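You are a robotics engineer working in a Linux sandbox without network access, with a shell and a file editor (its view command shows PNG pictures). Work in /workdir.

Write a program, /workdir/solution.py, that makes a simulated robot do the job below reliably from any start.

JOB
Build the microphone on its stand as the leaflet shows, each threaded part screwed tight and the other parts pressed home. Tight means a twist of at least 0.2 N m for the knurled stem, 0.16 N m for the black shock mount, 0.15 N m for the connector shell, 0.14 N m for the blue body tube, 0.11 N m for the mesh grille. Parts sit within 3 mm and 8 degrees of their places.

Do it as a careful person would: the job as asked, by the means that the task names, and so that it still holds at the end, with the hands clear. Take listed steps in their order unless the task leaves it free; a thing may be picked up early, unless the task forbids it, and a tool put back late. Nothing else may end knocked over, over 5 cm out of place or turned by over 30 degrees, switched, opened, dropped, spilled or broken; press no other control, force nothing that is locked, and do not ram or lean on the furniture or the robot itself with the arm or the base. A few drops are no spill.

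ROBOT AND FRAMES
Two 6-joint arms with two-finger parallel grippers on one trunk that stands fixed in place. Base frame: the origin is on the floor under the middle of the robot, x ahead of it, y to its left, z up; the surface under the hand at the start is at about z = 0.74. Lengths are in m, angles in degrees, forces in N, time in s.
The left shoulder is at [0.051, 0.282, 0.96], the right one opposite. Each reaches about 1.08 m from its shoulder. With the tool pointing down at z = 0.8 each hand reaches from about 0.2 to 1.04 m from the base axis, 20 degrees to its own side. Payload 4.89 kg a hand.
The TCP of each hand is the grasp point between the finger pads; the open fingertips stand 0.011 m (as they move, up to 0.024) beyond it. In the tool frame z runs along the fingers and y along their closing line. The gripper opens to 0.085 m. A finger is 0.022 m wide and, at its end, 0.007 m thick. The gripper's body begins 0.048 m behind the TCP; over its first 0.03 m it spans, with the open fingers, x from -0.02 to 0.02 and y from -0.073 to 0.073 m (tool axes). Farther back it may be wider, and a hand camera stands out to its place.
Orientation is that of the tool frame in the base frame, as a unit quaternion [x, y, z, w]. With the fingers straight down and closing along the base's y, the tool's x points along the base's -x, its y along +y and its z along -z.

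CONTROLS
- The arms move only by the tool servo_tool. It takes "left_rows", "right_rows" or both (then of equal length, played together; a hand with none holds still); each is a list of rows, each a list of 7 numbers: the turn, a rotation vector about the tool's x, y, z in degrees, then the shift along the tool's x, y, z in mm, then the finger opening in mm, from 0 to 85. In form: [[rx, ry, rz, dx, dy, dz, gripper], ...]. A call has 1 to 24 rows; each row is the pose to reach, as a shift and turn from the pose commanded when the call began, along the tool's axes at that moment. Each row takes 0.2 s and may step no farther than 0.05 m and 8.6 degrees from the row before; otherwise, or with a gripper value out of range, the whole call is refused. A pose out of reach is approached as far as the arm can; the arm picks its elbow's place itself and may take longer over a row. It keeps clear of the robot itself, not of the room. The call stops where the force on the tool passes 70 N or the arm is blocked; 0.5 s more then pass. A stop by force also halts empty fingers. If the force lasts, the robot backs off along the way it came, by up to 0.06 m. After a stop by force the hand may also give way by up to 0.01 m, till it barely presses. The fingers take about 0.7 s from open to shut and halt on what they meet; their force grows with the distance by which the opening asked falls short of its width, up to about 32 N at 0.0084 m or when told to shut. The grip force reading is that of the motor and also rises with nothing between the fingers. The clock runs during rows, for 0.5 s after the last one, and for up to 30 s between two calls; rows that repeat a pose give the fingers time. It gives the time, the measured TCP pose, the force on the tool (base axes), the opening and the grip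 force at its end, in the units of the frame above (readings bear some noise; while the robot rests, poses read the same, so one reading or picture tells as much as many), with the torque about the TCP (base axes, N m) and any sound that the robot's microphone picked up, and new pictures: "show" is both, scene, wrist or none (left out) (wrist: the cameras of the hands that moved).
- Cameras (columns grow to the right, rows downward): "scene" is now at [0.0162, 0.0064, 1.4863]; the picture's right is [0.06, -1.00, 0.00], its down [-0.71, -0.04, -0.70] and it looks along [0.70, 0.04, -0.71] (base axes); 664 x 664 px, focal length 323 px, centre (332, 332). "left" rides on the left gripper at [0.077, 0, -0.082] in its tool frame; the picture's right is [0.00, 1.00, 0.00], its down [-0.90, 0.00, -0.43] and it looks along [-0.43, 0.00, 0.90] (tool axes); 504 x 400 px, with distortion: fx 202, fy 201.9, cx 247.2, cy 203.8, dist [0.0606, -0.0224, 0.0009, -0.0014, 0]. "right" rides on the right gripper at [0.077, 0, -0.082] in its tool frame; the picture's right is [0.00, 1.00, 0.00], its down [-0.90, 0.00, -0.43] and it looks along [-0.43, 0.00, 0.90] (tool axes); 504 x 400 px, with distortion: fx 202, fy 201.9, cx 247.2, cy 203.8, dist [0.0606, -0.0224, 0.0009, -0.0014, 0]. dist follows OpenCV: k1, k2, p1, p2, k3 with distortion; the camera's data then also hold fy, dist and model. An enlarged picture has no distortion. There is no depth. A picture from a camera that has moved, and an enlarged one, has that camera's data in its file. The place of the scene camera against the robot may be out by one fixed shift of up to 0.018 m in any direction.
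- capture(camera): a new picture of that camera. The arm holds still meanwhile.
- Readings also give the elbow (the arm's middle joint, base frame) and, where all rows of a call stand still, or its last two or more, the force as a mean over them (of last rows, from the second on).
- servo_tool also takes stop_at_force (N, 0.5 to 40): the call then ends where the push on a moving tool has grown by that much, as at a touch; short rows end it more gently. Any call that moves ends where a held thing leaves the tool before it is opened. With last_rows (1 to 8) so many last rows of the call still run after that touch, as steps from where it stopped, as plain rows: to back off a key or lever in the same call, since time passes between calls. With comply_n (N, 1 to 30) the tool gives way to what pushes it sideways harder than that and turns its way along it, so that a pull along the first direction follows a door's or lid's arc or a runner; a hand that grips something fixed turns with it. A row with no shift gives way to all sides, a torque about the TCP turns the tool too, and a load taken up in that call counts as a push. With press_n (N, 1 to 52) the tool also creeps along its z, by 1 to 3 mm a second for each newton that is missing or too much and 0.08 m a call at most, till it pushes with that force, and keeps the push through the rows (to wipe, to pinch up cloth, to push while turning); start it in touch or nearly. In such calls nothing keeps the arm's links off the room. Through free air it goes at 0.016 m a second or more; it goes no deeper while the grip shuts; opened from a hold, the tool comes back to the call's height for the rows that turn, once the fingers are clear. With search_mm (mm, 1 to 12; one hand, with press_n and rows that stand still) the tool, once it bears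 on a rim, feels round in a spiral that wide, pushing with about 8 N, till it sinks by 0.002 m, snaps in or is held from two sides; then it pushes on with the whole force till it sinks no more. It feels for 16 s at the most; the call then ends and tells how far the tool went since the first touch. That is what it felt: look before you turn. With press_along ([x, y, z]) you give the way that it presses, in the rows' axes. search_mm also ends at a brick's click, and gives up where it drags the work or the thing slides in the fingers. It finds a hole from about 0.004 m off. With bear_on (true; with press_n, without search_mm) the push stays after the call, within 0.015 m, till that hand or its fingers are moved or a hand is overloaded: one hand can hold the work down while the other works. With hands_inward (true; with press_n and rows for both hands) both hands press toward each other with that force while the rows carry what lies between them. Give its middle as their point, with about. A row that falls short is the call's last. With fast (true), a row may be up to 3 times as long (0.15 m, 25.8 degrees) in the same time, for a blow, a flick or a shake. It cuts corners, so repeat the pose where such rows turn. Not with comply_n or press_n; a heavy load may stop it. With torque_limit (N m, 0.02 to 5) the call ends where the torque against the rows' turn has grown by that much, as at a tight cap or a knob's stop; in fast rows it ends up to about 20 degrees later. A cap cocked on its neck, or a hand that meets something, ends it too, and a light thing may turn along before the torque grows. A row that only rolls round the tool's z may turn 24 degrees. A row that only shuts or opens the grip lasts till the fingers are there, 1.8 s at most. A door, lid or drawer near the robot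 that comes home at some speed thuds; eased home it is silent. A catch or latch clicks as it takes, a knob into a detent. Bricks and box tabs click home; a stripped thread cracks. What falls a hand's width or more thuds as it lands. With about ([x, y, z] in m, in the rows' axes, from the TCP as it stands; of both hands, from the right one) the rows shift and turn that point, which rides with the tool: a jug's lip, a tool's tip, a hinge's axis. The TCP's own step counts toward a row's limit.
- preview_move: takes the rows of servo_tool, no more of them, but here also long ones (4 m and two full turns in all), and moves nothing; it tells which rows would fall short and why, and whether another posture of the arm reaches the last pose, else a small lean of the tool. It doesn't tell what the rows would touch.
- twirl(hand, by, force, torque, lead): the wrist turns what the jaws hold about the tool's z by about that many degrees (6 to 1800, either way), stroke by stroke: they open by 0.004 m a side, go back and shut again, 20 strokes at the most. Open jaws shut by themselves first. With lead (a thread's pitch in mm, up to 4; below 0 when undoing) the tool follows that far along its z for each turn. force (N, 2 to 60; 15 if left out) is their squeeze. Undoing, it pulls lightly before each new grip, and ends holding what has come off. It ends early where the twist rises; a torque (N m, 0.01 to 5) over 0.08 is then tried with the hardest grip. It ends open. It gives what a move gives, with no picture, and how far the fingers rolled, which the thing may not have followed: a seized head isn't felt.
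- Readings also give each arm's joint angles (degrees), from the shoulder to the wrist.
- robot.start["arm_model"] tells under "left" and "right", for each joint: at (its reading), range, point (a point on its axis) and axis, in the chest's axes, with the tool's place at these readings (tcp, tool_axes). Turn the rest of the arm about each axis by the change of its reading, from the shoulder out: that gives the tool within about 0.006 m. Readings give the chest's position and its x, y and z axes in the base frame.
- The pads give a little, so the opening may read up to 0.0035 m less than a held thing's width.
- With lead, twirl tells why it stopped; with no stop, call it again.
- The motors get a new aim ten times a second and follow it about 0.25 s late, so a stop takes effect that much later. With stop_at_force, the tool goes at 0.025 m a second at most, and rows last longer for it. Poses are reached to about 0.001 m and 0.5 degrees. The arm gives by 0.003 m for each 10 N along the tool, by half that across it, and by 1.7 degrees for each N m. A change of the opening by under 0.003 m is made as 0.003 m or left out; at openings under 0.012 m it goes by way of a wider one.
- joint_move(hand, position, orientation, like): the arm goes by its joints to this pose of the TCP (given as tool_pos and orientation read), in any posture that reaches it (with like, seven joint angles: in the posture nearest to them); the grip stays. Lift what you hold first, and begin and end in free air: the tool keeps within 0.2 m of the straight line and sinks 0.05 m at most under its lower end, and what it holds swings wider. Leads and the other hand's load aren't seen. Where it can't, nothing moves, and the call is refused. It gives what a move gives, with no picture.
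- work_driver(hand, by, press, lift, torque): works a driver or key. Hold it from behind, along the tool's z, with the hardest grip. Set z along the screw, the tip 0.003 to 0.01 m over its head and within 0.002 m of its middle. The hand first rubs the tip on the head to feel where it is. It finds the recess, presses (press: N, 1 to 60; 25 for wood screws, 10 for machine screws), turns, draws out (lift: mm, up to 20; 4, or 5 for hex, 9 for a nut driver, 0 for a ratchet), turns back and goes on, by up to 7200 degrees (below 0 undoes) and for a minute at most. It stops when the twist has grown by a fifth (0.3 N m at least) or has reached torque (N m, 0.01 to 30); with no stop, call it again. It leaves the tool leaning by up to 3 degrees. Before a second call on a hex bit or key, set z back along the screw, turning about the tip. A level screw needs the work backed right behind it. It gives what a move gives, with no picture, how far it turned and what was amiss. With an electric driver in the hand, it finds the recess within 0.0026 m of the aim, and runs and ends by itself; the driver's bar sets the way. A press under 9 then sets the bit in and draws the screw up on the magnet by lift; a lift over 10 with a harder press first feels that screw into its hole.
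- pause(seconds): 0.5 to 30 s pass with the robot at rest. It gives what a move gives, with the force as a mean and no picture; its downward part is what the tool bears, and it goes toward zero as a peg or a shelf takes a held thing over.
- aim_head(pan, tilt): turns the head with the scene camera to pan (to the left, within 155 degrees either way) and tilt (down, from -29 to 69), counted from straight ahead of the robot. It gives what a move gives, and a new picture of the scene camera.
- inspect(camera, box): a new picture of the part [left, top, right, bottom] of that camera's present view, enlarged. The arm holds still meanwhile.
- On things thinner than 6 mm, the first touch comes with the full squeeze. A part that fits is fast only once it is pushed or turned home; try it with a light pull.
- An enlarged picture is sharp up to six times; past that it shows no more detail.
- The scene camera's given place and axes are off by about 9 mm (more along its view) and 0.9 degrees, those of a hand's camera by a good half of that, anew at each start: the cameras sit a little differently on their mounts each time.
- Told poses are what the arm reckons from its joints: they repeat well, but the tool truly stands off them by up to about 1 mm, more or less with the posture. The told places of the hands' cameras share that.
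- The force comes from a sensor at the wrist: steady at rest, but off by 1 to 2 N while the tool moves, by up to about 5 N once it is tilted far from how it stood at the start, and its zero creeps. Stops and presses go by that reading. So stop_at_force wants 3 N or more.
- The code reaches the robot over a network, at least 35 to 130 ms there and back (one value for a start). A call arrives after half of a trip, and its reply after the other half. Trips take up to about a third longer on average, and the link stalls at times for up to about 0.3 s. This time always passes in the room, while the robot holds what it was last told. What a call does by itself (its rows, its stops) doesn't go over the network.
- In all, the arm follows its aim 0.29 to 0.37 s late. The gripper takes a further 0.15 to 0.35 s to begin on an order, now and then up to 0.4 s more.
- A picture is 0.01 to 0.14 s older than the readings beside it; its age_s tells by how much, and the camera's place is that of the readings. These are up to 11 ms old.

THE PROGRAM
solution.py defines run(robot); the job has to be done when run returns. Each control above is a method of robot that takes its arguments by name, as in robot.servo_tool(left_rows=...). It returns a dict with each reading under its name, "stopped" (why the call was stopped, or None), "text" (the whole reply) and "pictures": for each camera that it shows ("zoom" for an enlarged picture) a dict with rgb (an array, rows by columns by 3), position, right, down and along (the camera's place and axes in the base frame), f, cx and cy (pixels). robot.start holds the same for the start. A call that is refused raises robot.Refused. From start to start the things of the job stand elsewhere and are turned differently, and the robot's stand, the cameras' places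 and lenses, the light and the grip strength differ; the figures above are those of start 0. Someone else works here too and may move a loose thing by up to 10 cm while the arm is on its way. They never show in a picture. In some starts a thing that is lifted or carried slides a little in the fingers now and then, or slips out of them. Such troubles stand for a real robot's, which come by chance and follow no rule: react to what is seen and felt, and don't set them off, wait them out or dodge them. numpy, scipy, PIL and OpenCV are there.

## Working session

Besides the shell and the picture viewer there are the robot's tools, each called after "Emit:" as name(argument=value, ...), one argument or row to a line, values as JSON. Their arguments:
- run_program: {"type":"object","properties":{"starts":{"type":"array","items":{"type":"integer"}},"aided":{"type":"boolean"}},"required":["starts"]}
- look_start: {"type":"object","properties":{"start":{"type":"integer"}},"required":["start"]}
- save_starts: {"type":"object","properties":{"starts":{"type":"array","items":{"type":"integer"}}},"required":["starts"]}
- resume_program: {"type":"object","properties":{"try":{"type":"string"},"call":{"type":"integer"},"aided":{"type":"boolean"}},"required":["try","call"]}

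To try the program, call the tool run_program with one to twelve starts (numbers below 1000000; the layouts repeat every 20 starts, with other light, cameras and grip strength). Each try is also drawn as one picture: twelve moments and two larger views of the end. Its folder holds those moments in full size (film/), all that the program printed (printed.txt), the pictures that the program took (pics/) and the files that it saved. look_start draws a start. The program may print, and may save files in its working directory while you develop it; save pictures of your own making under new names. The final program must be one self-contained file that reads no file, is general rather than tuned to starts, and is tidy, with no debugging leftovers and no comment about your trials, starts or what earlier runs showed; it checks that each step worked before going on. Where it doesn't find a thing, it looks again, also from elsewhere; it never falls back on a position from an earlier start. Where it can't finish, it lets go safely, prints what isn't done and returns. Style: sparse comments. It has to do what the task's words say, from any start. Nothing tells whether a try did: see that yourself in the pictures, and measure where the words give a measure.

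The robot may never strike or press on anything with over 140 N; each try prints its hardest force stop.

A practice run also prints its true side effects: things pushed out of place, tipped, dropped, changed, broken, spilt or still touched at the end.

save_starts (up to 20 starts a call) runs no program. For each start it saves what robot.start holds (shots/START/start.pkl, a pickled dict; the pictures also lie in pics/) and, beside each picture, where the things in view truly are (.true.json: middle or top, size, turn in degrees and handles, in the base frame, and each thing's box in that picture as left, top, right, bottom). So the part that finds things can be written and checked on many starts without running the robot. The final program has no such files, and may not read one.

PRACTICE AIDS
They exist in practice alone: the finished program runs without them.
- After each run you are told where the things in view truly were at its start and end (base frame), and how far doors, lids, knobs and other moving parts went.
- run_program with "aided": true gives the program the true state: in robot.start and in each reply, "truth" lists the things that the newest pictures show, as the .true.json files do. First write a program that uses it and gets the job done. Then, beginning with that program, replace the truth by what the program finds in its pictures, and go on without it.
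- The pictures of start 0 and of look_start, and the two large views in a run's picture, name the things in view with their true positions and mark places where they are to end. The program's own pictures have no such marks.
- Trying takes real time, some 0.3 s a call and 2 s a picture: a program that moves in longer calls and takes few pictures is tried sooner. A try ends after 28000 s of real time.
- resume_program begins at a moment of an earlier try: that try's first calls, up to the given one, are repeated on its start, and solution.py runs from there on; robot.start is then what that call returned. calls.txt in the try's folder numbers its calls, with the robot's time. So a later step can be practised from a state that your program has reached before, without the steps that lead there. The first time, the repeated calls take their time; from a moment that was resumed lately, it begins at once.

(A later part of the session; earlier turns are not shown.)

```bash
cd /workdir; cat src/e_vision.py; cat dev/wrap.py dev/dry.py dev/mock.py dev/why.py dev/ed.py
```

```text
# ---------------------------------------------------------------- seeing

BINS = 8
STILL = np.zeros((1, 3), np.float32)
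FIXED = 1e-3
JITTER = (0.05, 0.05, 0.1, 0.01, 0.01, 0.02)


class Thing:
    """The pieces of a rigid thing, and its pose where that is known."""

    def __init__(self, name):
        self.name, self.T, self.hint, self.seen_by, self.moves = name, None, None, None, 0
        self.pieces, self.solids, self.refuted = [], [], []
        self.round = all(isinstance(p, Lathe) and np.allclose(p.T, np.eye(4)) for p in PIECES[name])
        self.add(name, np.eye(4))

    def add(self, name, T):
        self.pieces += [(piece, T @ piece.T) for piece in PIECES[name]]
        self.solids += [solid.at(T @ piece.T) for piece in PIECES[name] for solid in piece.solids()]
        self.hull = np.vstack([apply(P, piece.hull()) for piece, P in self.pieces])
        self.middle = (self.hull.min(axis=0) + self.hull.max(axis=0)) / 2
        self.reach = norm(self.hull - self.middle).max()

    def distance(self, points):
        """How far points, given in its own frame, lie outside the thing."""
        return np.min([solid.distance(points) for solid in self.solids], axis=0)

    @cached_property
    def balls(self):
        """Balls that cover the thing's surface."""
        spans = [np.linspace(low, high, int((high - low) / 0.011) + 2)
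                 for low, high in zip(self.hull.min(axis=0) + 2 * MM, self.hull.max(axis=0) - 2 * MM)]
        points = np.stack(np.meshgrid(*spans), axis=-1).reshape(-1, 3)
        points = points[np.abs(self.distance(points) + 3 * MM) < 7 * MM]
        return np.column_stack([points, np.full(len(points), 2.5 * MM)])

    def lose(self, why="is not where it was"):
        self.refuted.append(self.centre())
        self.T = None
        raise Trouble(f"the {self.name} {why}")

    def placed(self, T=None):
        T = self.T if T is None else T
        return [(piece, T @ P) for piece, P in self.pieces]

    def centre(self, T=None):
        return apply(self.T if T is None else T, self.middle[None])[..., 0, :]

    @property
    def tilt(self):
        return angle_between(axis_of(self.T), EZ)

    def resting(self, tilt, yaws):
        """Poses that rest on the level z = 0, with the thing's middle over the origin."""
        R = turn(EZ, np.asarray(yaws, float)) @ turn(EX, tilt)
        return pose(-(R @ self.middle) * [1, 1, 0] - EZ * (self.hull @ R[0, 2]).min(), R)

    def stances(self, tilts, step):
        spans = [360 if 0 < tilt < 180 or self.name == "foot" else 1 if self.round else 180 for tilt in tilts]
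        return np.concatenate([self.resting(tilt, np.arange(0, span, step)) for tilt, span in zip(tilts, spans)])


class Eye:
    """A camera, with the pose by which it truly sits off its given place, and how it sees the mat's colour."""

    def __init__(self):
        self.fix, self.mat = np.eye(4), None


class View:
    """An undistorted picture, and the pieces of the robot that stand in it."""

    def __init__(self, picture, eye, blockers=()):
        axes = np.column_stack([picture[key] for key in ("right", "down", "along")])
        self.told = pose(picture["position"], Rotation.from_matrix(axes).as_matrix())
        self.eye, self.blockers, self.jitter = eye, list(blockers), np.eye(4)
        self.f, self.c = picture["f"], np.array([picture["cx"], picture["cy"]]) - 0.5
        self.rgb = cv2.GaussianBlur(np.asarray(picture["rgb"], np.float32), (0, 0), 1.1)
        self.size = np.array(self.rgb.shape[1::-1])
        self.slopes = [cv2.Scharr(image, -1, *way, scale=1 / 32) for image in
                       (self.rgb, cv2.GaussianBlur(self.rgb, (0, 0), 3.5)) for way in ((1, 0), (0, 1))]
        self.noise = max(np.median(norm(self.slopes[0][::3, ::3])), 0.25)
        self._lines, self._maps = None, {}

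    @property
    def T(self):
        return self.told @ self.eye.fix @ self.jitter

    def project(self, points):
        T = self.T
        q = (points - pos(T)) @ rot(T)
        return q[..., :2] / np.maximum(q[..., 2:], 1e-6) * self.f + self.c

    def rays(self, uv):
        return np.append((uv - self.c) / self.f, np.ones_like(uv[..., :1]), axis=-1) @ rot(self.T).T

    def shows(self, points, margin=3):
        uv = self.project(points)
        return np.all((uv > margin) & (uv < self.size - 1 - margin), axis=-1)

    def sees(self, points, others):
        eye = pos(self.T)
        return self.shows(points) & (first_hit(self.blockers + others, eye, points - eye)[0] > 1)

    def pixel(self, point):
        """The width that a pixel covers at a point."""
        return max((point - pos(self.T)) @ axis_of(self.T), 0.02) / self.f

    def edges(self, thing, T, spacing, others=(), sources=None):
        """The thing's edge points that nothing hides, their normals in the picture, and how many there could be."""
        eye, placed = pos(self.T), thing.placed(T)
        sources = sources or placed
        found = [piece.edges((eye - pos(P)) @ rot(P), spacing) for piece, P in sources]
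        points = np.vstack([apply(P, e[:, :3]) for e, (_, P) in zip(found, sources)])
        ways = np.vstack([e[:, 3:] @ rot(P).T for e, (_, P) in zip(found, sources)])
        along = (self.project(points + ways * 1e-4) - self.project(points)) * 1e4
        rays = points - eye
        own = first_hit(placed, eye, rays)[0] > 1 - 0.4 * MM / norm(rays)
        own &= norm(along) * norm(rays) / self.f > 0.3
        seen = own & (first_hit(others, eye, rays)[0] > 1 - 0.4 * MM / norm(rays))
        return points[seen], unit(along[seen])[:, ::-1] * [1, -1], own.sum()

    def surface(self, thing, T, count=9):
        """Points spread over the side of the thing that faces the camera, and the map of each one's colour."""
        uv, placed = self.project(apply(T, thing.hull)), thing.placed(T)
        s = (np.arange(count) + 0.5) / count
        rays = self.rays(uv.min(axis=0) + np.ptp(uv, axis=0) * np.stack(np.meshgrid(s, s), -1).reshape(-1, 2))
        t, which = first_hit(placed, pos(self.T), rays)
        colours = np.array([BINS + 1 + list(COLOURS).index(piece.colour) for piece, _ in placed])
        return pos(self.T) + rays[which >= 0] * t[which >= 0, None], colours[which[which >= 0]]

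    def sharpness(self, slopes, nx, ny):
        """The slope along a direction, and from 0 to 1 how much sharper it is than shading and noise."""
        def size(i, x, y):
            g = slopes[i] * x + slopes[i + 1] * y
            return np.sqrt(np.einsum("...i,...i", g, g))
        across = size(0, nx, ny)
        sharp = np.maximum(across - 0.7 * size(0, -ny, nx) - size(2, nx, ny) - 0.7 * self.noise, 0)
        return across, sharp / (sharp + 1.5 * self.noise)

    def maps(self, cell):
        """Evidence for an edge in each direction, in any, and for each colour, in cells of so many pixels."""
        if self._lines is None:
            angles = np.arange(BINS, dtype=np.float32) * np.float32(np.pi / BINS)
            self._lines = [self.sharpness(self.slopes, np.cos(a), np.sin(a))[1] for a in angles]
        mat = self.eye.mat
        if (key := (cell, mat is None)) not in self._maps:
            maps = np.array([cv2.dilate(m, np.ones((cell | 1,) * 2))[::cell, ::cell] for m in self._lines])
            clutter = maps.mean(axis=0)
            grain = np.percentile(ndimage.uniform_filter(clutter, 5), 30)
            maps = [*(maps - grain - 0.14), clutter - grain]
            if mat is not None:
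                r, g, b = np.moveaxis(np.log((self.rgb[::cell, ::cell] + 8) / (mat + 8)), -1, 0)
                shade = np.dstack([r - b, g - (r + b) / 2, (r + g + b) / 3])
                cost = np.array([np.sum(((shade - mean) / spread) ** 2 + 2 * np.log(spread), -1)
                                 for mean, spread in COLOURS.values()])
                maps += list(np.exp((cost.min(axis=0) - cost) / 4) - 0.5)
            maps = self._maps[key] = np.array(maps, np.float32)
            maps[:, [0, -1]] = maps[:, :, [0, -1]] = 0
        return self._maps[key]

    def lookup(self, cell, layers, points, shifts=STILL):
        """The mean of the maps at the points, for each shift along the camera's axes."""
        maps, T = self.maps(cell), self.T
        q = ((points - pos(T)) @ rot(T)).astype(np.float32)
        scale = np.float32(self.f / cell) / np.maximum(q[:, 2] + shifts[:, 2:], np.float32(0.01))
        u, v = (np.clip((q[:, i] + shifts[:, i:i + 1]) * scale + np.float32(self.c[i] / cell + 0.5),
                        0, maps.shape[2 - i] - 1).astype(np.int32) for i in (0, 1))
        index = (layers.astype(np.int32) * maps.shape[1] + v) * maps.shape[2] + u
        return maps.take(index).sum(axis=1) / max(len(points), 1)

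    def halo(self, thing, T, cell):
        """Points that the picture shows just outside the thing's outline."""
        uv, ways = self.project(apply(T, thing.hull)), turn(EZ, np.arange(0, 360, 15.0))[:, :2, 0]
        outline, px = uv[(uv @ ways.T).argmax(axis=0)], self.pixel(thing.centre(T))
        uv = [outline + s * (np.roll(outline, -1, axis=0) - outline) + ways * (cell + margin * MM / px)
              for s, margin in ((0, 2), (0.5, 2), (0.25, 5), (0.75, 5), (0, 8), (0.5, 8))]
        return pos(self.T) + self.rays(np.vstack(uv)) * px * self.f

    def evidence(self, thing, T, cell, shifts=STILL, others=(), grain=9, loose=False):
        """How much the picture speaks for the thing at a pose. A loose thing should have plain ground round it."""
        sources = thing.placed(T) + [(mark, T) for mark in MARKS.get(thing.name, [])]
        points, normals, count = self.edges(thing, T, thing.reach / grain, others, sources)
        share, eye = min(1, len(normals) / (0.5 * count + 1)), pos(self.T)
        score = share * self.lookup(cell, direction_bin(normals), points, shifts)
        if self.eye.mat is not None:
            points, colours = self.surface(thing, T, grain)
            seen = first_hit(others, eye, points - eye)[0] > 1
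            score += share * (1.5 if loose else 0.7) * self.lookup(cell, colours[seen], points[seen], shifts)
            if loose:
                halo = self.halo(thing, T, cell)
                halo = halo[np.isinf(first_hit(others, eye, halo - eye)[0])]
                score -= 2.5 * self.lookup(cell, np.full(len(halo), BINS), halo, shifts) + 0.65
                score -= 0.8 * self.lookup(cell, np.resize(colours, len(halo)), halo, shifts)
        return score

    def imprint(self, thing, T):
        """Points along the thing's edges in its own frame, their normals in the picture, and the slopes there."""
        points, normals, _ = self.edges(thing, T, MM, self.blockers)
        across = normals @ rot(self.T)[:, :2].T
        points, normals = np.vstack([points + across * side * 0.7 * MM for side in (-1, 0, 1)]), np.tile(normals, (3, 1))
        shown = self.shows(points, 8)
        return apply(inv(T), points[shown]), normals[shown], self.slopes_at(points[None, shown], normals[shown])[0]

    def slopes_at(self, points, normals):
        uv = self.project(points).astype(np.float32)
        return sum(cv2.remap(self.slopes[2 + i], uv, None, cv2.INTER_LINEAR) * normals[:, i, None] for i in (0, 1))

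    def likeness(self, imprint, poses):
        """For each pose of a thing, how much the picture is like an imprint taken earlier: 1 at the most."""
        points, normals, old = imprint
        new = self.slopes_at(apply(poses, points), normals)
        alike = 2 * np.sum(old * new, -1) / (np.sum(old * old + new * new, -1) + self.noise ** 2)
        return np.maximum(alike, -0.5 * alike).mean(axis=-1)

    def peaks(self, uv, normals, span):
        """Offsets and weights of the edges that cross each normal within a span of pixels."""
        d = np.arange(-span - 1, span + 2)
        line = uv[:, None] + normals[:, None] * d[:, None]
        lines = [(line + normals[:, None, ::-1] * [side, -side]).astype(np.float32) for side in (-2, 0, 2)]
        slopes = [sum(cv2.remap(slope, at, None, cv2.INTER_LINEAR) for at in lines) / 3 for slope in self.slopes]
        across, sharp = self.sharpness(slopes, normals[:, 0, None, None], normals[:, 1, None, None])
        a, b, c = across[:, :-2], across[:, 1:-1], across[:, 2:]
        offsets = d[1:-1] + np.clip((c - a) / np.maximum(4 * b - 2 * a - 2 * c, 1e-6), -0.5, 0.5)
        return offsets, sharp[:, 1:-1] * (b > a) * (b >= c)


def direction_bin(normals):
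    return np.round(heading(normals) * BINS / 180).astype(int) % BINS


def grid(half_x, half_y, step):
    x, y = (np.arange(-round(half / step), round(half / step) + 1) * step for half in (half_x, half_y))
    return np.stack(np.meshgrid(x, y, [0.0]), axis=-1).reshape(-1, 3)


def rate(view, thing, starts, places, step, others=(), grain=9, loose=False):
    """The evidence for the thing in each start pose, shifted to each place."""
    scores = np.full((len(starts), len(places)), -2.0 * loose, np.float32)
    centres = places + thing.centre(starts).mean(axis=0)
    shown = np.flatnonzero(view.shows(centres))
    if len(shown):
        width = 0.4 * norm(centres[shown].mean(axis=0) - pos(view.T))
        patches = np.round((centres[shown] - centres[shown].mean(axis=0))[:, :2] / width)
        for patch in np.unique(patches, axis=0):
            members = shown[np.all(patches == patch, axis=1)]
            middle = places[members].mean(axis=0)
            cell = max(1, round(step / view.pixel(centres[members].mean(axis=0))))
            shifts = ((places[members] - middle) @ rot(view.T)).astype(np.float32)
            for i, start in enumerate(starts):
                scores[i, members] = view.evidence(thing, shifted(start, middle), cell, shifts, others, grain, loose)
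    return scores


def search(views, thing, starts, places, step, others=(), grain=12):
    """Puts the thing at the start pose and place with the most evidence in all views."""
    scores = sum(rate(view, thing, starts, places, step, view.blockers + list(others), grain) for view in views)
    i, j = np.unravel_index(scores.argmax(), scores.shape)
    thing.T = shifted(starts[i], places[j])
    return scores[i, j] / len(views)


def choose(views, thing, poses, marks, others=()):
    """Puts the thing at that one of the poses for which the given edges show best."""
    scores = np.zeros(len(poses))
    for view in views:
        cell = max(2, round(MM / view.pixel(thing.centre())))
        for i, T in enumerate(poses):
            points, normals, _ = view.edges(thing, T, MM, view.blockers + list(others), [(mark, T) for mark in marks])
            scores[i] += view.lookup(cell, direction_bin(normals), points)[0] * len(points)
    thing.T = poses[scores.argmax()]


def fit(views, thing, play, span=2 * MM, others=(), eye_play=None, about=None):
    """Moves a thing, and with eye_play the camera too, until its edges lie on those of the pictures.

    play gives the expected shifts (mm) and turns (degrees) along the axes of the pose about.
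    Returns how well the edges match in each view, from 0 to 1."""
< truncated lines 280-334 >
...tart=robot.start; s.Refused=robot.Refused
    def __getattr__(s,k):
        def f(**kw):
            if S.troubles>S.limit or S.n>2600: say('GUARD'); raise SystemExit
            r=getattr(s._r,k)(**kw); S.n+=1; S.t=r.get('t',S.t)
            if k=='inspect': S.pic=r['pictures']['zoom']
            if 'truth' in r and r.get('pictures'): S.truth.update(named(r['truth']))
            extra=[l[:90] for l in r['text'].split('\n') if l.startswith(('heard','fingers rolled','sound'))]
            h=kw.get('hand') or ('left' if 'left_rows' in kw else 'right')
            if k=='twirl' and not r['stopped']: S.tw=getattr(S,'tw',[])+[r['fingers rolled']]
            elif k=='twirl': say(' . twirl',sum(getattr(S,'tw',[])),'+',r['fingers rolled'],r['stopped'][:18],'z%.1f'%((r[h+'_tool_pos'][2]-BOARD)/MM),'j6',r[h+'_joint angles'][6],'w%.1f'%(r[h+'_width']/MM)); S.tw=[]
            elif r.get('stopped') and not ('stop_at_force' in kw or 'torque_limit' in kw): say(' . STOP',r['stopped'][:150],r[h+'_force'])
            elif extra or 'press_n' in kw or 'torque_limit' in kw:
                say(' .',k[:5],{a:b for a,b in kw.items() if a in('press_n','torque_limit')} or '',extra or '',(r['stopped'] or '')[:18],'z%.1f'%((r[h+'_tool_pos'][2]-BOARD)/MM),'F',r[h+'_force'],'tz',r[h+'_wrist_torque'][2],'j6',r[h+'_joint angles'][6],'w%.1f'%(r[h+'_width']/MM))
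            return r
        return f
def err(th,T=None):
    T=th.T if T is None else T
    t=S.truth.get(th.name)
    if T is None: return 'lost'
    if not t: return ''
    c=pos(T) if th.name=='foot' else th.centre(T); d=(c-t['centre'])/MM
    if th.name=='foot': return 'err %s yaw %.1f'%(d[:2],wrap(heading(axis_of(T,0))-t['yaw']))
    return 'err %s tilt %.0f/%.0f'%(d,angle_between(axis_of(T),EZ),t['tilt'])+(' yaw %.1f'%wrap(heading(axis_of(T,0))-t['yaw'],180) if th.name in('transformer','circuit board','capsule','pop screen') else '')
def hook(cls,name,before=None,after=None):
    f=getattr(cls,name)
    @functools.wraps(f)
    def g(*a,**k):
        if before: before(*a,**k)
        try: r=f(*a,**k)
        except Trouble as e:
            if not hasattr(e,'told'): say('!! in',name,e,[f.name for f in traceback.extract_tb(e.__traceback__)[1:] if f.name!='g'])
            e.told=1; S.troubles+=name=='build_in' or name=='secure'; raise
        if after: after(r,*a,**k)
        return r
    setattr(cls,name,g)
last={}
def _fit(r,views,thing,*a,**k): last['fit']=(r,views,thing,thing.T)
hook(full,'fit',after=_fit)
def shot(tag):
    r,views,th,T=last['fit']; keep=th.T; th.T=T
    cv2.imwrite('o%04d_%s.jpg'%(S.n,tag.replace(' ','')),np.hstack([draw(v,[th]) for v in views])[...,::-1]); th.T=keep
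    return 'm%s'%r
def _rating(r,*a,**k): last['rating']=last.get('rating',[])[-3:]+[r]
hook(World,'rating',after=_rating)
hook(World,'calibrate',after=lambda r,w,h:say('calibrated',h.name,pos(h.eye.fix)/MM,rotvec(rot(h.eye.fix)),shot('cal'),err(w.stack),'mat',h.eye.mat))
hook(World,'find_rest',after=lambda r,w,t:[say('  ',th.name,err(th)) for th in w.things.values() if th.T is None or th.name in S.truth and th.name!='foot' and norm((th.centre()-S.truth[th.name]['centre'])[:2])>.004] and 0 or say('surveyed; missing',[t.name for t in w.missing()]))
def _find(r,w,views,th,tilts,places):
    if r[1] is not None and (r[0]<.9 or len(views)==1): say('  find',th.name,len(views),'%.2f'%r[0],err(th,r[1]))
hook(World,'find',after=_find)
hook(World,'sight',after=lambda r,w,h,th:say('sight',h.name,th.name,shot('sight'+th.name),np.array(last['rating'][-2:]),err(th)))
hook(World,'sight_stack',after=lambda r,w,h,*a:say('stack',h.name,shot('stack'),err(w.stack)))
hook(World,'sight_foot',after=lambda r,w,h,*a:say('foot',h.name,err(w.stack)))
hook(Job,'sight_upright',after=lambda r,j,h,th:say('upright',th.name,shot('up'+th.name),err(th),'over seat',np.array(j.over_seat(j.todo[0],th.T))/MM))
def _save(j,joint):
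    say('=====',joint.name,'cpu %.0f'%time.process_time()); w=j.world; hs=w.hands; keep=(w.robot,[h.reply for h in hs])
    w.robot=None
    for h in hs: h.robot=None; h.reply={k:v for k,v in h.reply.items() if k!='pictures'}
    pickle.dump(j,open('job_%s_%d.pkl'%(joint.name.replace(' ',''),S.n),'wb'))
    w.robot=keep[0]
    for h in hs: h.robot=keep[0]
    if S.stop==joint.name: raise SystemExit
hook(Job,'insist',before=_save)
hook(Job,'build_in'); hook(Job,'secure')
hook(Job,'carry_out',before=lambda j,m:m.thing.seen_by is m.hand and say('shift',m.thing.name,m.hand.name,'cost %.1f'%m.cost,'lean %.0f->%.0f'%(angle_between(axis_of(m.thing.T@m.grasp.T),-EZ),angle_between(axis_of(m.goal@m.grasp.T),-EZ)),'tilt %.0f'%angle_between(axis_of(m.goal),EZ),'w%.0f'%(m.grasp.width/MM),'to',pos(m.goal)[:2]))
def dump(h,kind,**k):
    p={a:b for a,b in S.pic.items() if a!='rgb'}; p['png']=cv2.imencode('.jpg',S.pic['rgb'],[1,97])[1]
    S.holds.append(dict(k,kind=kind,n=S.n,pic=p,tool=h.pose,hold=h.hold,width=h.width,fix=h.eye.fix,mat=h.eye.mat,name=h.held.name,truth=S.truth.get(h.held.name)))
    pickle.dump(S.holds,open('holds.pkl','wb'))
hook(Job,'take',after=lambda r,j,h,p,g:(say('took',p.name,'w%.1f'%(h.width/MM),'f',h.read('finger_force'),'marks',len(h.imprint[0]),err(p,h.pose@h.hold)),dump(h,'take')))
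hook(View,'likeness',after=lambda r,*a:last.update(like=last['like']+[r]))
def _held(r,j,h):
    b=last['hold']; p=h.held; L=np.array(last['like']); dump(h,'check',before=b)
    d=(p.centre(h.hold)-p.centre(b))/MM
    if len(L): say('  SLID' if r or norm(d)>.1 else '  hold','%.2f/%.2f'%(L[24,10*L.shape[1]//51],L.max()),*([d,r] if r or norm(d)>.1 else []),err(p,h.pose@h.hold))
hook(Job,'check_hold',before=lambda j,h:last.update(hold=h.hold,like=[]),after=_held)
def _tight(r,j,h,joint):
    if S.truth and S.verbose: h.robot.capture(camera=h.name); say('   yaws',[(k,S.truth[k]['yaw']) for k in ('foot','stem','mount','shell','tube','grille') if k in S.truth and (k==joint.name or k not in j.world.things or k=='foot')])
hook(Job,'tighten',before=lambda j,h,jo:_tight(0,j,h,jo),after=_tight)
hook(Job,'check_stack',after=lambda r,j,h:say('  hover',shot('hover'),(pos(last['fit'][3])-pos(j.world.stack.T))/MM))
hook(Job,'see_blade',before=lambda j,h:last.update(hold=h.hold),after=lambda r,j,h:say('  blade',shot('blade'),(pos(h.hold)-pos(last['hold']))/MM))
def _touch(r,h,way,step,force=4):
    if force==3.5 and h.held: j=S.job; say('  hop',(pos(h.pose@h.hold)-pos(j.seat(j.todo[0],j.todo[0].rim)))/MM,'S' if r else '',h.read('force'))
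hook(Hand,'touch',after=_touch)
def run(robot,resume=None,stop=None,verbose=False,limit=4):
    spy=Spy(robot); S.stop,S.verbose,S.limit=stop,verbose,limit
    if resume:
        import glob; f=glob.glob('/workdir/runs/%s*/job_%s_*.pkl'%resume)[0]; S.n=int(f[:-4].split('_')[-1])
        st=pickle.load(open('/workdir/shots/0/start.pkl','rb')); spy.start={**st,**robot.start,'pictures':st['pictures']}
        j=pickle.load(open(f,'rb')); j.world.robot=spy
        for h in j.world.hands: h.robot=spy
        j.world.begin=lambda:0
        class Fake(Job):
            def __new__(c,r): return j
        S.job=j; del j.world.begin; World.begin=lambda s:0; full.Job=Fake
    else: hook(Job,'do',before=lambda j:setattr(S,'job',j))
    try: full.run(spy)
    except SystemExit: pass
    except Exception: traceback.print_exc(file=sys.stdout)
    say('end cpu %.0f'%time.process_time()); print('left:',[j.name for j in S.job.todo],S.n,'calls')
"""Dry run of the planner: perfect robot, no vision."""
from mock import *
import full
class Dry(Mock):
    class Refused(Exception): pass
    def __init__(s,n): super().__init__(n); s.rows=0; s.hands={}
    def servo_tool(s,left_rows=None,right_rows=None,**k):
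        h=s.hands['left' if left_rows else 'right']; rows=np.array(left_rows or right_rows); s.rows+=len(rows)+3
        T=h.aim@pose(rows[-1,3:6]*MM,Rotation.from_rotvec(rows[-1,:3],degrees=True).as_matrix())
        return {**h.reply,'stopped':None,'text':'',h.name+'_tool_pos':pos(T),h.name+'_orientation':Rotation.from_matrix(rot(T)).as_quat(),h.name+'_width':getattr(s,'w',None) or rows[-1,6]*MM}
def look(w,hand,thing,radius,distance,point=None):
    w.look(hand,thing.centre() if point is None else point,radius,2,distance,thing); thing.seen_by=hand
Hand.rest=lambda h,s=0:0
Hand.picture=lambda h,p,r:type('V',(),dict(T=h.pose@CAMERA,blockers=[],imprint=lambda *a:0))()
World.sight=lambda w,h,t:look(w,h,t,t.reach+.02,.05+t.centre()[2]-BOARD)
World.sight_stack=lambda w,h,v,half=0:setattr(w.stack,'seen_by',h)
World.find_socket=lambda *a:0
full.fit=lambda *a,**k:np.ones(2)
full.search=lambda *a,**k:0
full.rate=lambda v,t,s,p,*a:np.zeros((1,len(p)))
World.survey=lambda w:[h.park() for h in w.hands]
Job.check_hold=lambda j,h:0
Job.check_stack=Job.see_blade=lambda j,h:0
Hand.twirl=lambda h,d,l:(900,True)
Job.tighten=lambda *a:True
_take=Job.take
def take(j,h,p,g):
    grip=Hand.grip
    def gr(h,o): h.robot.w=g.width; grip(h,o); h.robot.w=None
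    Hand.grip=gr
    try: _take(j,h,p,g)
    finally: Hand.grip=grip
Job.take=take
_co=Job.carry_out
def co(j,m):
    if m.thing.seen_by is m.hand: out.append('%s%s%s(%.1f %d>%d w%d)'%(m.thing.name[:4],'^' if angle_between(axis_of(m.goal),EZ)<5 and m.thing.tilt>5 else '~',m.hand.name[0],m.cost,angle_between(axis_of(m.thing.T@m.grasp.T),-EZ),angle_between(axis_of(m.goal@m.grasp.T),-EZ),m.grasp.width/MM))
    _co(j,m)
Job.carry_out=co
def build(n,seed=0):
    W,T=mock(n); r=Dry(n); W.robot=r; rng=np.random.default_rng(seed*100+n)
    for h in W.hands:
        h.robot=r; r.hands[h.name]=h; h.reply=r.servo_tool(**{h.name+'_rows':[[0]*6+[85]]})
    for th in W.things.values():
        if th.T is None:
            th.T=pose([0,0,5]); th.T=shifted(th.resting(STANCES[th.name][0],[rng.uniform(0,360)])[0],W.bench.T[:3,:3]@[.33,-.1,0]+pos(W.bench.T))
        elif seed and th.name not in('foot','pop screen'):
            c=pose(th.centre()); th.T=shifted(c@pose(R=turn(EZ,rng.normal(0,8)))@inv(c)@th.T,rng.normal(0,.002,3)*[1,1,0])
    j=Job(r); j.world=W; return j
if __name__=='__main__':
  for a in sys.argv[1:]:
    n,seed=int(a)%20,int(a)//20; j=build(n,seed); out=[]; t0=time.time()
    try:
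        for joint in JOINTS:
            j.secure(); j.build_in(joint)
    except Trouble as e:
        import traceback; out.append('FAIL %s: %s %s'%(joint.name,e,[f.name for f in traceback.extract_tb(e.__traceback__)[2:]]))
    print(a,' '.join(out),'%.0fs %d rows'%(time.time()-t0,j.world.robot.rows),flush=True)
from vt import *
KEYS={'foot':'foot','damper':'damper','stem':'stem','mount':'mount','shell':'shell','transformer':'transformer','circuit board':'circuit','tube':'tube','deck':'deck','capsule':'gold','grille':'grille','pop screen':'pop','bench':'work board'}
def named(things): return {k:t for k,v in KEYS.items() for t in things if v in t['name']}
class Mock:
    def __init__(s,n): s.start=pickle.load(open(f'/workdir/shots/{n}/start.pkl','rb'))
def mock(n):
    W=World(Mock(n)); T={}
    for f in glob.glob(f'/workdir/shots/{n}/pics/*.true.json'): T.update(named(json.load(open(f))['things']))
    for s in SETS:
        if s%20==n: T={**{k:v for k,v in pickle.load(open(f'/workdir/data/{s}.pkl','rb'))[1].items() if v},**T}
    for k,o in OLD.items():
        if k not in T and o in T: T[k]=T[o]
    W.bench.T=pose([*T['bench']['centre'][:2],BOARD],turn(EZ,T['bench']['yaw']))
    for k,th in W.things.items():
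        if k=='pop screen': th.T=W.bench.T@pose([*HOLDER*MM,.002]); continue
        if k not in T: print('  no truth',k); continue
        t=T[k]; tilt=STANCES[k][0]
        yaw=t['yaw']+(90 if k in('stem','tube','grille') else 0)
        th.T=shifted(th.resting(tilt,[yaw])[0],[*t['centre'][:2],BOARD])
        if t['tilt']==76: th.T=shifted(th.resting(76,[yaw])[0],[*t['centre'][:2],TABLE])
    for h in W.hands: h.aim=h.home
    return W,T
if __name__=='__main__':
  for n in map(int,sys.argv[1:]):
    W,T=mock(n); line=[]; t0=time.time()
    for k in 'damper,stem,mount,shell,transformer,circuit board,tube,deck,capsule,grille'.split(','):
        th=W.things[k]
        if th.T is None: continue
        res='NONE'
        for i,h in enumerate(W.hands_for(th.centre())):
            opts=feasible(h,th,grasps(th))
            if th.tilt<5 and any(angle_between(axis_of(g.T),-EZ)<1 for g in opts): res='top'; break
            p=plan_move(h,th,0,opts)
            if p: res='up%d/%d'%(angle_between(axis_of(th.T@p[0].T),-EZ),p[0].cost*10); break
            p=plan_move(h,th,STANCES[k][0],opts)
            if p: res='MOVE%d'%(p[0].cost*10); break
        if res!='top': line.append(k[:4]+' '+res+"'"*i)
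        del W.things[k]; W.stack.add(k,pose([0,0,{'damper':20,'stem':30,'mount':58,'shell':73,'transformer':108,'circuit board':124,'tube':101,'deck':182,'capsule':202,'grille':181}[k]*MM]))
    print(n,' | '.join(line),'%.0fs'%(time.time()-t0),flush=True)
def topview(W,spots=(),title=''):
    im=np.full((330,480,3),255,np.uint8); B=inv(W.bench.T); px=lambda P:((apply(B,P)[:,:2]*[1,-1]+[.48,.33])*500).astype(np.int32)
    cv2.polylines(im,[px(apply(W.bench.T,np.array([[x*.4,y*.265,0] for x,y in((1,1),(1,-1),(-1,-1),(-1,1))])))],1,(0,0,0))
    for p,T in W.bench.placed()[1:]: cv2.polylines(im,[cv2.convexHull(px(apply(T,p.hull())))],1,(120,120,120))
    for th in W.known():
        cv2.fillPoly(im,[cv2.convexHull(px(apply(th.T,th.hull)))],(170,200,255) if th.tilt>10 else (200,200,200))
        a=px(apply(th.T,np.array([[0,0,0],[0,0,th.hull[:,2].max()]]))); cv2.arrowedLine(im,tuple(a[0]),tuple(a[1]),(255,0,0)); cv2.putText(im,th.name[:4],tuple(a[0]),0,.35,(0,0,0))
    for u in px(np.array(spots)) if len(spots) else (): cv2.circle(im,tuple(u),3,(0,160,0),-1)
    for h in W.hands:
        u=px((h.chain.base*h.chain.mirror)[None])[0]; cv2.circle(im,(int(u[0]),325),4,(0,0,255),-1)
    cv2.putText(im,title,(3,12),0,.45,(0,0,0)); return im
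from dry import *
import dry; dry.out=[]
def why(h,T,opening,ignore):
    W=h.world; q,slack=h.chain.inverse(T); r={'slack':slack*.01,'corner':W.height(apply(T,finger_corners(opening)),.7*MM).min()}
    named={'trunk':TRUNK,'room':[s.at(W.bench.T) for s in SURROUNDINGS],'leaflet':[W.bench.solids[1].at(W.bench.T)],'pegs':[s.at(W.bench.T) for s in W.bench.solids[2:]],**{t.name:[s.at(t.T) for s in t.solids] for t in W.known(ignore)}}
    for nm,b,m in (('hand',hand_balls(opening),.003),('arm',None,.012),('fing',finger_balls(opening),0)):
        c,rad=h.chain.balls(q) if b is None else (apply(T,b[:,:3]),b[:,3]); rad=rad+m
        r[nm+'-ground']=W.height(c,rad).min()
        for k,S in named.items(): r[nm+'-'+k]=min((s.distance(c)-rad-SKIN).min() for s in S)
        r[nm+'-other']=min((norm(c-b[:3])-rad-b[3]-.01).min() for b in h.other.parked)
    return {k:int(v/MM) for k,v in r.items() if v<0},q.astype(int)
def sub(f,a,b,cnt=1):
    f='/workdir/'+f; s=open(f).read(); assert a in s,(f,a); open(f,'w').write(s.replace(a,b,cnt))
def cut(f,a,b,new):
    f='/workdir/'+f; s=open(f).read(); i=s.index(a); j=s.index(b,i) if b else len(s); open(f,'w').write(s[:i]+new+s[j:])
```

```bash
cd /workdir; sed -n 272,322p src/e_vision.py; sed -n 1,14p dev/wrap.py; cat dev/t_dbg.py
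```

```text
    thing.T = poses[scores.argmax()]


def fit(views, thing, play, span=2 * MM, others=(), eye_play=None, about=None):
    """Moves a thing, and with eye_play the camera too, until its edges lie on those of the pictures.

    play gives the expected shifts (mm) and turns (degrees) along the axes of the pose about.
    Returns how well the edges match in each view, from 0 to 1."""
    sigma = np.concatenate([play, eye_play or [FIXED] * 6] + [JITTER] * len(views))
    sigma *= np.tile(np.repeat([MM, np.pi / 180], 3), len(views) + 2)
    total, start, fix = np.zeros(len(sigma)), thing.T, views[0].eye.fix
    about = pose(thing.centre()) if about is None else about
    for reach in (span, span / 2, 0, 0):
        rows = []
        for i, view in enumerate(views):
            px = view.pixel(thing.centre())
            points, normals, _ = view.edges(thing, thing.T, max(5 * px, min(thing.reach / 45, 12 * px)), view.blockers + list(others))
            inside = view.shows(points, 5)
            points, normals = points[inside], normals[inside]
            q = (points - pos(view.T)) @ rot(view.T)
            m = np.column_stack([normals, -np.sum(normals * q[:, :2], 1) / q[:, 2]]) * view.f / q[:, 2:]
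            push = m @ rot(view.T).T
            J = np.zeros((len(points), len(sigma)))
            J[:, :6] = np.hstack([push @ rot(about), np.cross(points - pos(about), push) @ rot(about)])
            J[:, 6:12] = J[:, 12 + 6 * i:18 + 6 * i] = -np.hstack([m, np.cross(q, m)])
            rows.append((view, points, normals, J, max(reach / px, 3)))
        counts = np.array([len(row[1]) for row in rows])
        if counts.min() < 10:
            match = np.zeros(counts.sum())
            break
        widest = int(max(row[4] for row in rows) + 1)
        offsets, weights = map(np.vstack, zip(*(v.peaks(v.project(p), n, widest) for v, p, n, _, _ in rows)))
        J = np.vstack([row[3] for row in rows]) * sigma
        spread = np.repeat([row[4] / 2 for row in rows], counts)[:, None]
        x = np.zeros(len(sigma))
        for shrink in np.geomspace(1, 0.55, 8):
            near = weights * np.exp(-0.5 * ((offsets - (J @ x)[:, None]) / (spread * shrink)) ** 2)
            share = near / (near.sum(axis=1, keepdims=True) + 0.25) / 4
            x = np.linalg.solve(J.T @ (J * share.sum(axis=1)[:, None]) + np.eye(len(x)),
                                J.T @ np.sum(share * offsets, axis=1) - total)
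        match = (weights * np.exp(-0.5 * ((offsets - (J @ x)[:, None]) / 1.5) ** 2)).max(axis=1)
        total += x
        step = total * sigma
        thing.T = about @ twist(step[:6]) @ inv(about) @ start
        if eye_play:
            views[0].eye.fix = fix @ twist(step[6:12])
        for i, view in enumerate(views):
            view.jitter = twist(step[12 + 6 * i:18 + 6 * i])
    for view in views:
        view.jitter = np.eye(4)
    return np.array([part.sum() / max(len(part), 10) for part in np.split(match, np.cumsum(counts)[:-1])])
"""Development wrapper: logs what the job does, against the truth where aided."""
import sys,os,time,pickle,functools,traceback; sys.path.insert(0,'/workdir/dev')
import full
from full import *
from mock import named
from vt import draw
np.set_printoptions(precision=2,suppress=True,linewidth=220)
S=type('S',(),dict(n=0,truth={},t=0,depth=0,job=None,pic=0,verbose=False,stop=None,troubles=0,limit=4,holds=[]))
LOG=open('log.txt','w')
def say(*a): print('%4d %5.0f'%(S.n,S.t),*a,flush=True,file=LOG)
class Spy:
    def __init__(s,robot): s._r=robot; s.start=robot.start; s.Refused=robot.Refused
    def __getattr__(s,k):
        def f(**kw):
from why import *
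_route=Hand.route
def route(h,B):
    r=_route(h,B)
    if r is None and 'look' not in [f.name for f in __import__('traceback').extract_stack()][-3:]:
        for T in (h.aim,B): print('  end',pos(T),'lean %d'%angle_between(axis_of(T),-EZ),'room %.1f'%(h.clearance(T[None])[0]/MM),*why(h,T,h.opening,()))
        best=[]
        for i,legs in enumerate(h._routes(h.aim,B)):
            p=np.concatenate(legs); c=h.clearance(p); j=np.abs(np.diff(h.chain.inverse(p)[0],axis=0)).max()
            if j<25: best.append((c.min(),i,c))
        best.sort(key=lambda b:-b[0])
        for b in best[:2]: print('  ',b[1],(b[2]/MM).astype(int).tolist()[:25],(b[2]/MM).astype(int).tolist()[-25:])
    return r
Hand.route=route
_sf=Job.seat_for
def sf(j,h,joint,hold):
    r=_sf(j,h,joint,hold)
    if r is None:
        for a in (0,180): print('  seat',joint.name,h.name,*why(h,j.seat(joint)@pose(R=turn(EZ,a))@inv(hold),joint.width*MM+.02,(j.world.stack,j.world.things[joint.name])))
    return r
Job.seat_for=sf
for n in map(int,sys.argv[1:]):
    j=build(n%20,n//20); print(n); dry.out=[]
    try:
        for joint in JOINTS:
            j.secure()
            if joint.name=='pop screen':
                p=j.world.things[joint.name]
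                for h in j.world.hands:
                    for T in grasps_from_above(p)[0][0]: print('  pop',h.name,*why(h,p.T@T,.02,(p,)))
            j.build_in(joint)
    except Trouble as e:
        print(joint.name,e); th=j.world.things[joint.name]
        if 'get at' in str(e):
            sheet([topview(j.world)],1)
            for h in j.world.hands:
              for T,w,c in grasps(th):
                for t in T:
                    P=th.T@t
                    if abs(axis_of(P,1)[2])<.1 and j.world.height(apply(P,finger_corners(w)),.7*MM).min()>0 and angle_between(axis_of(P),-EZ)<45: print(' ',h.name,int(w/MM),int(angle_between(axis_of(P),-EZ)),*why(h,P,w+.006,(th,)))
```

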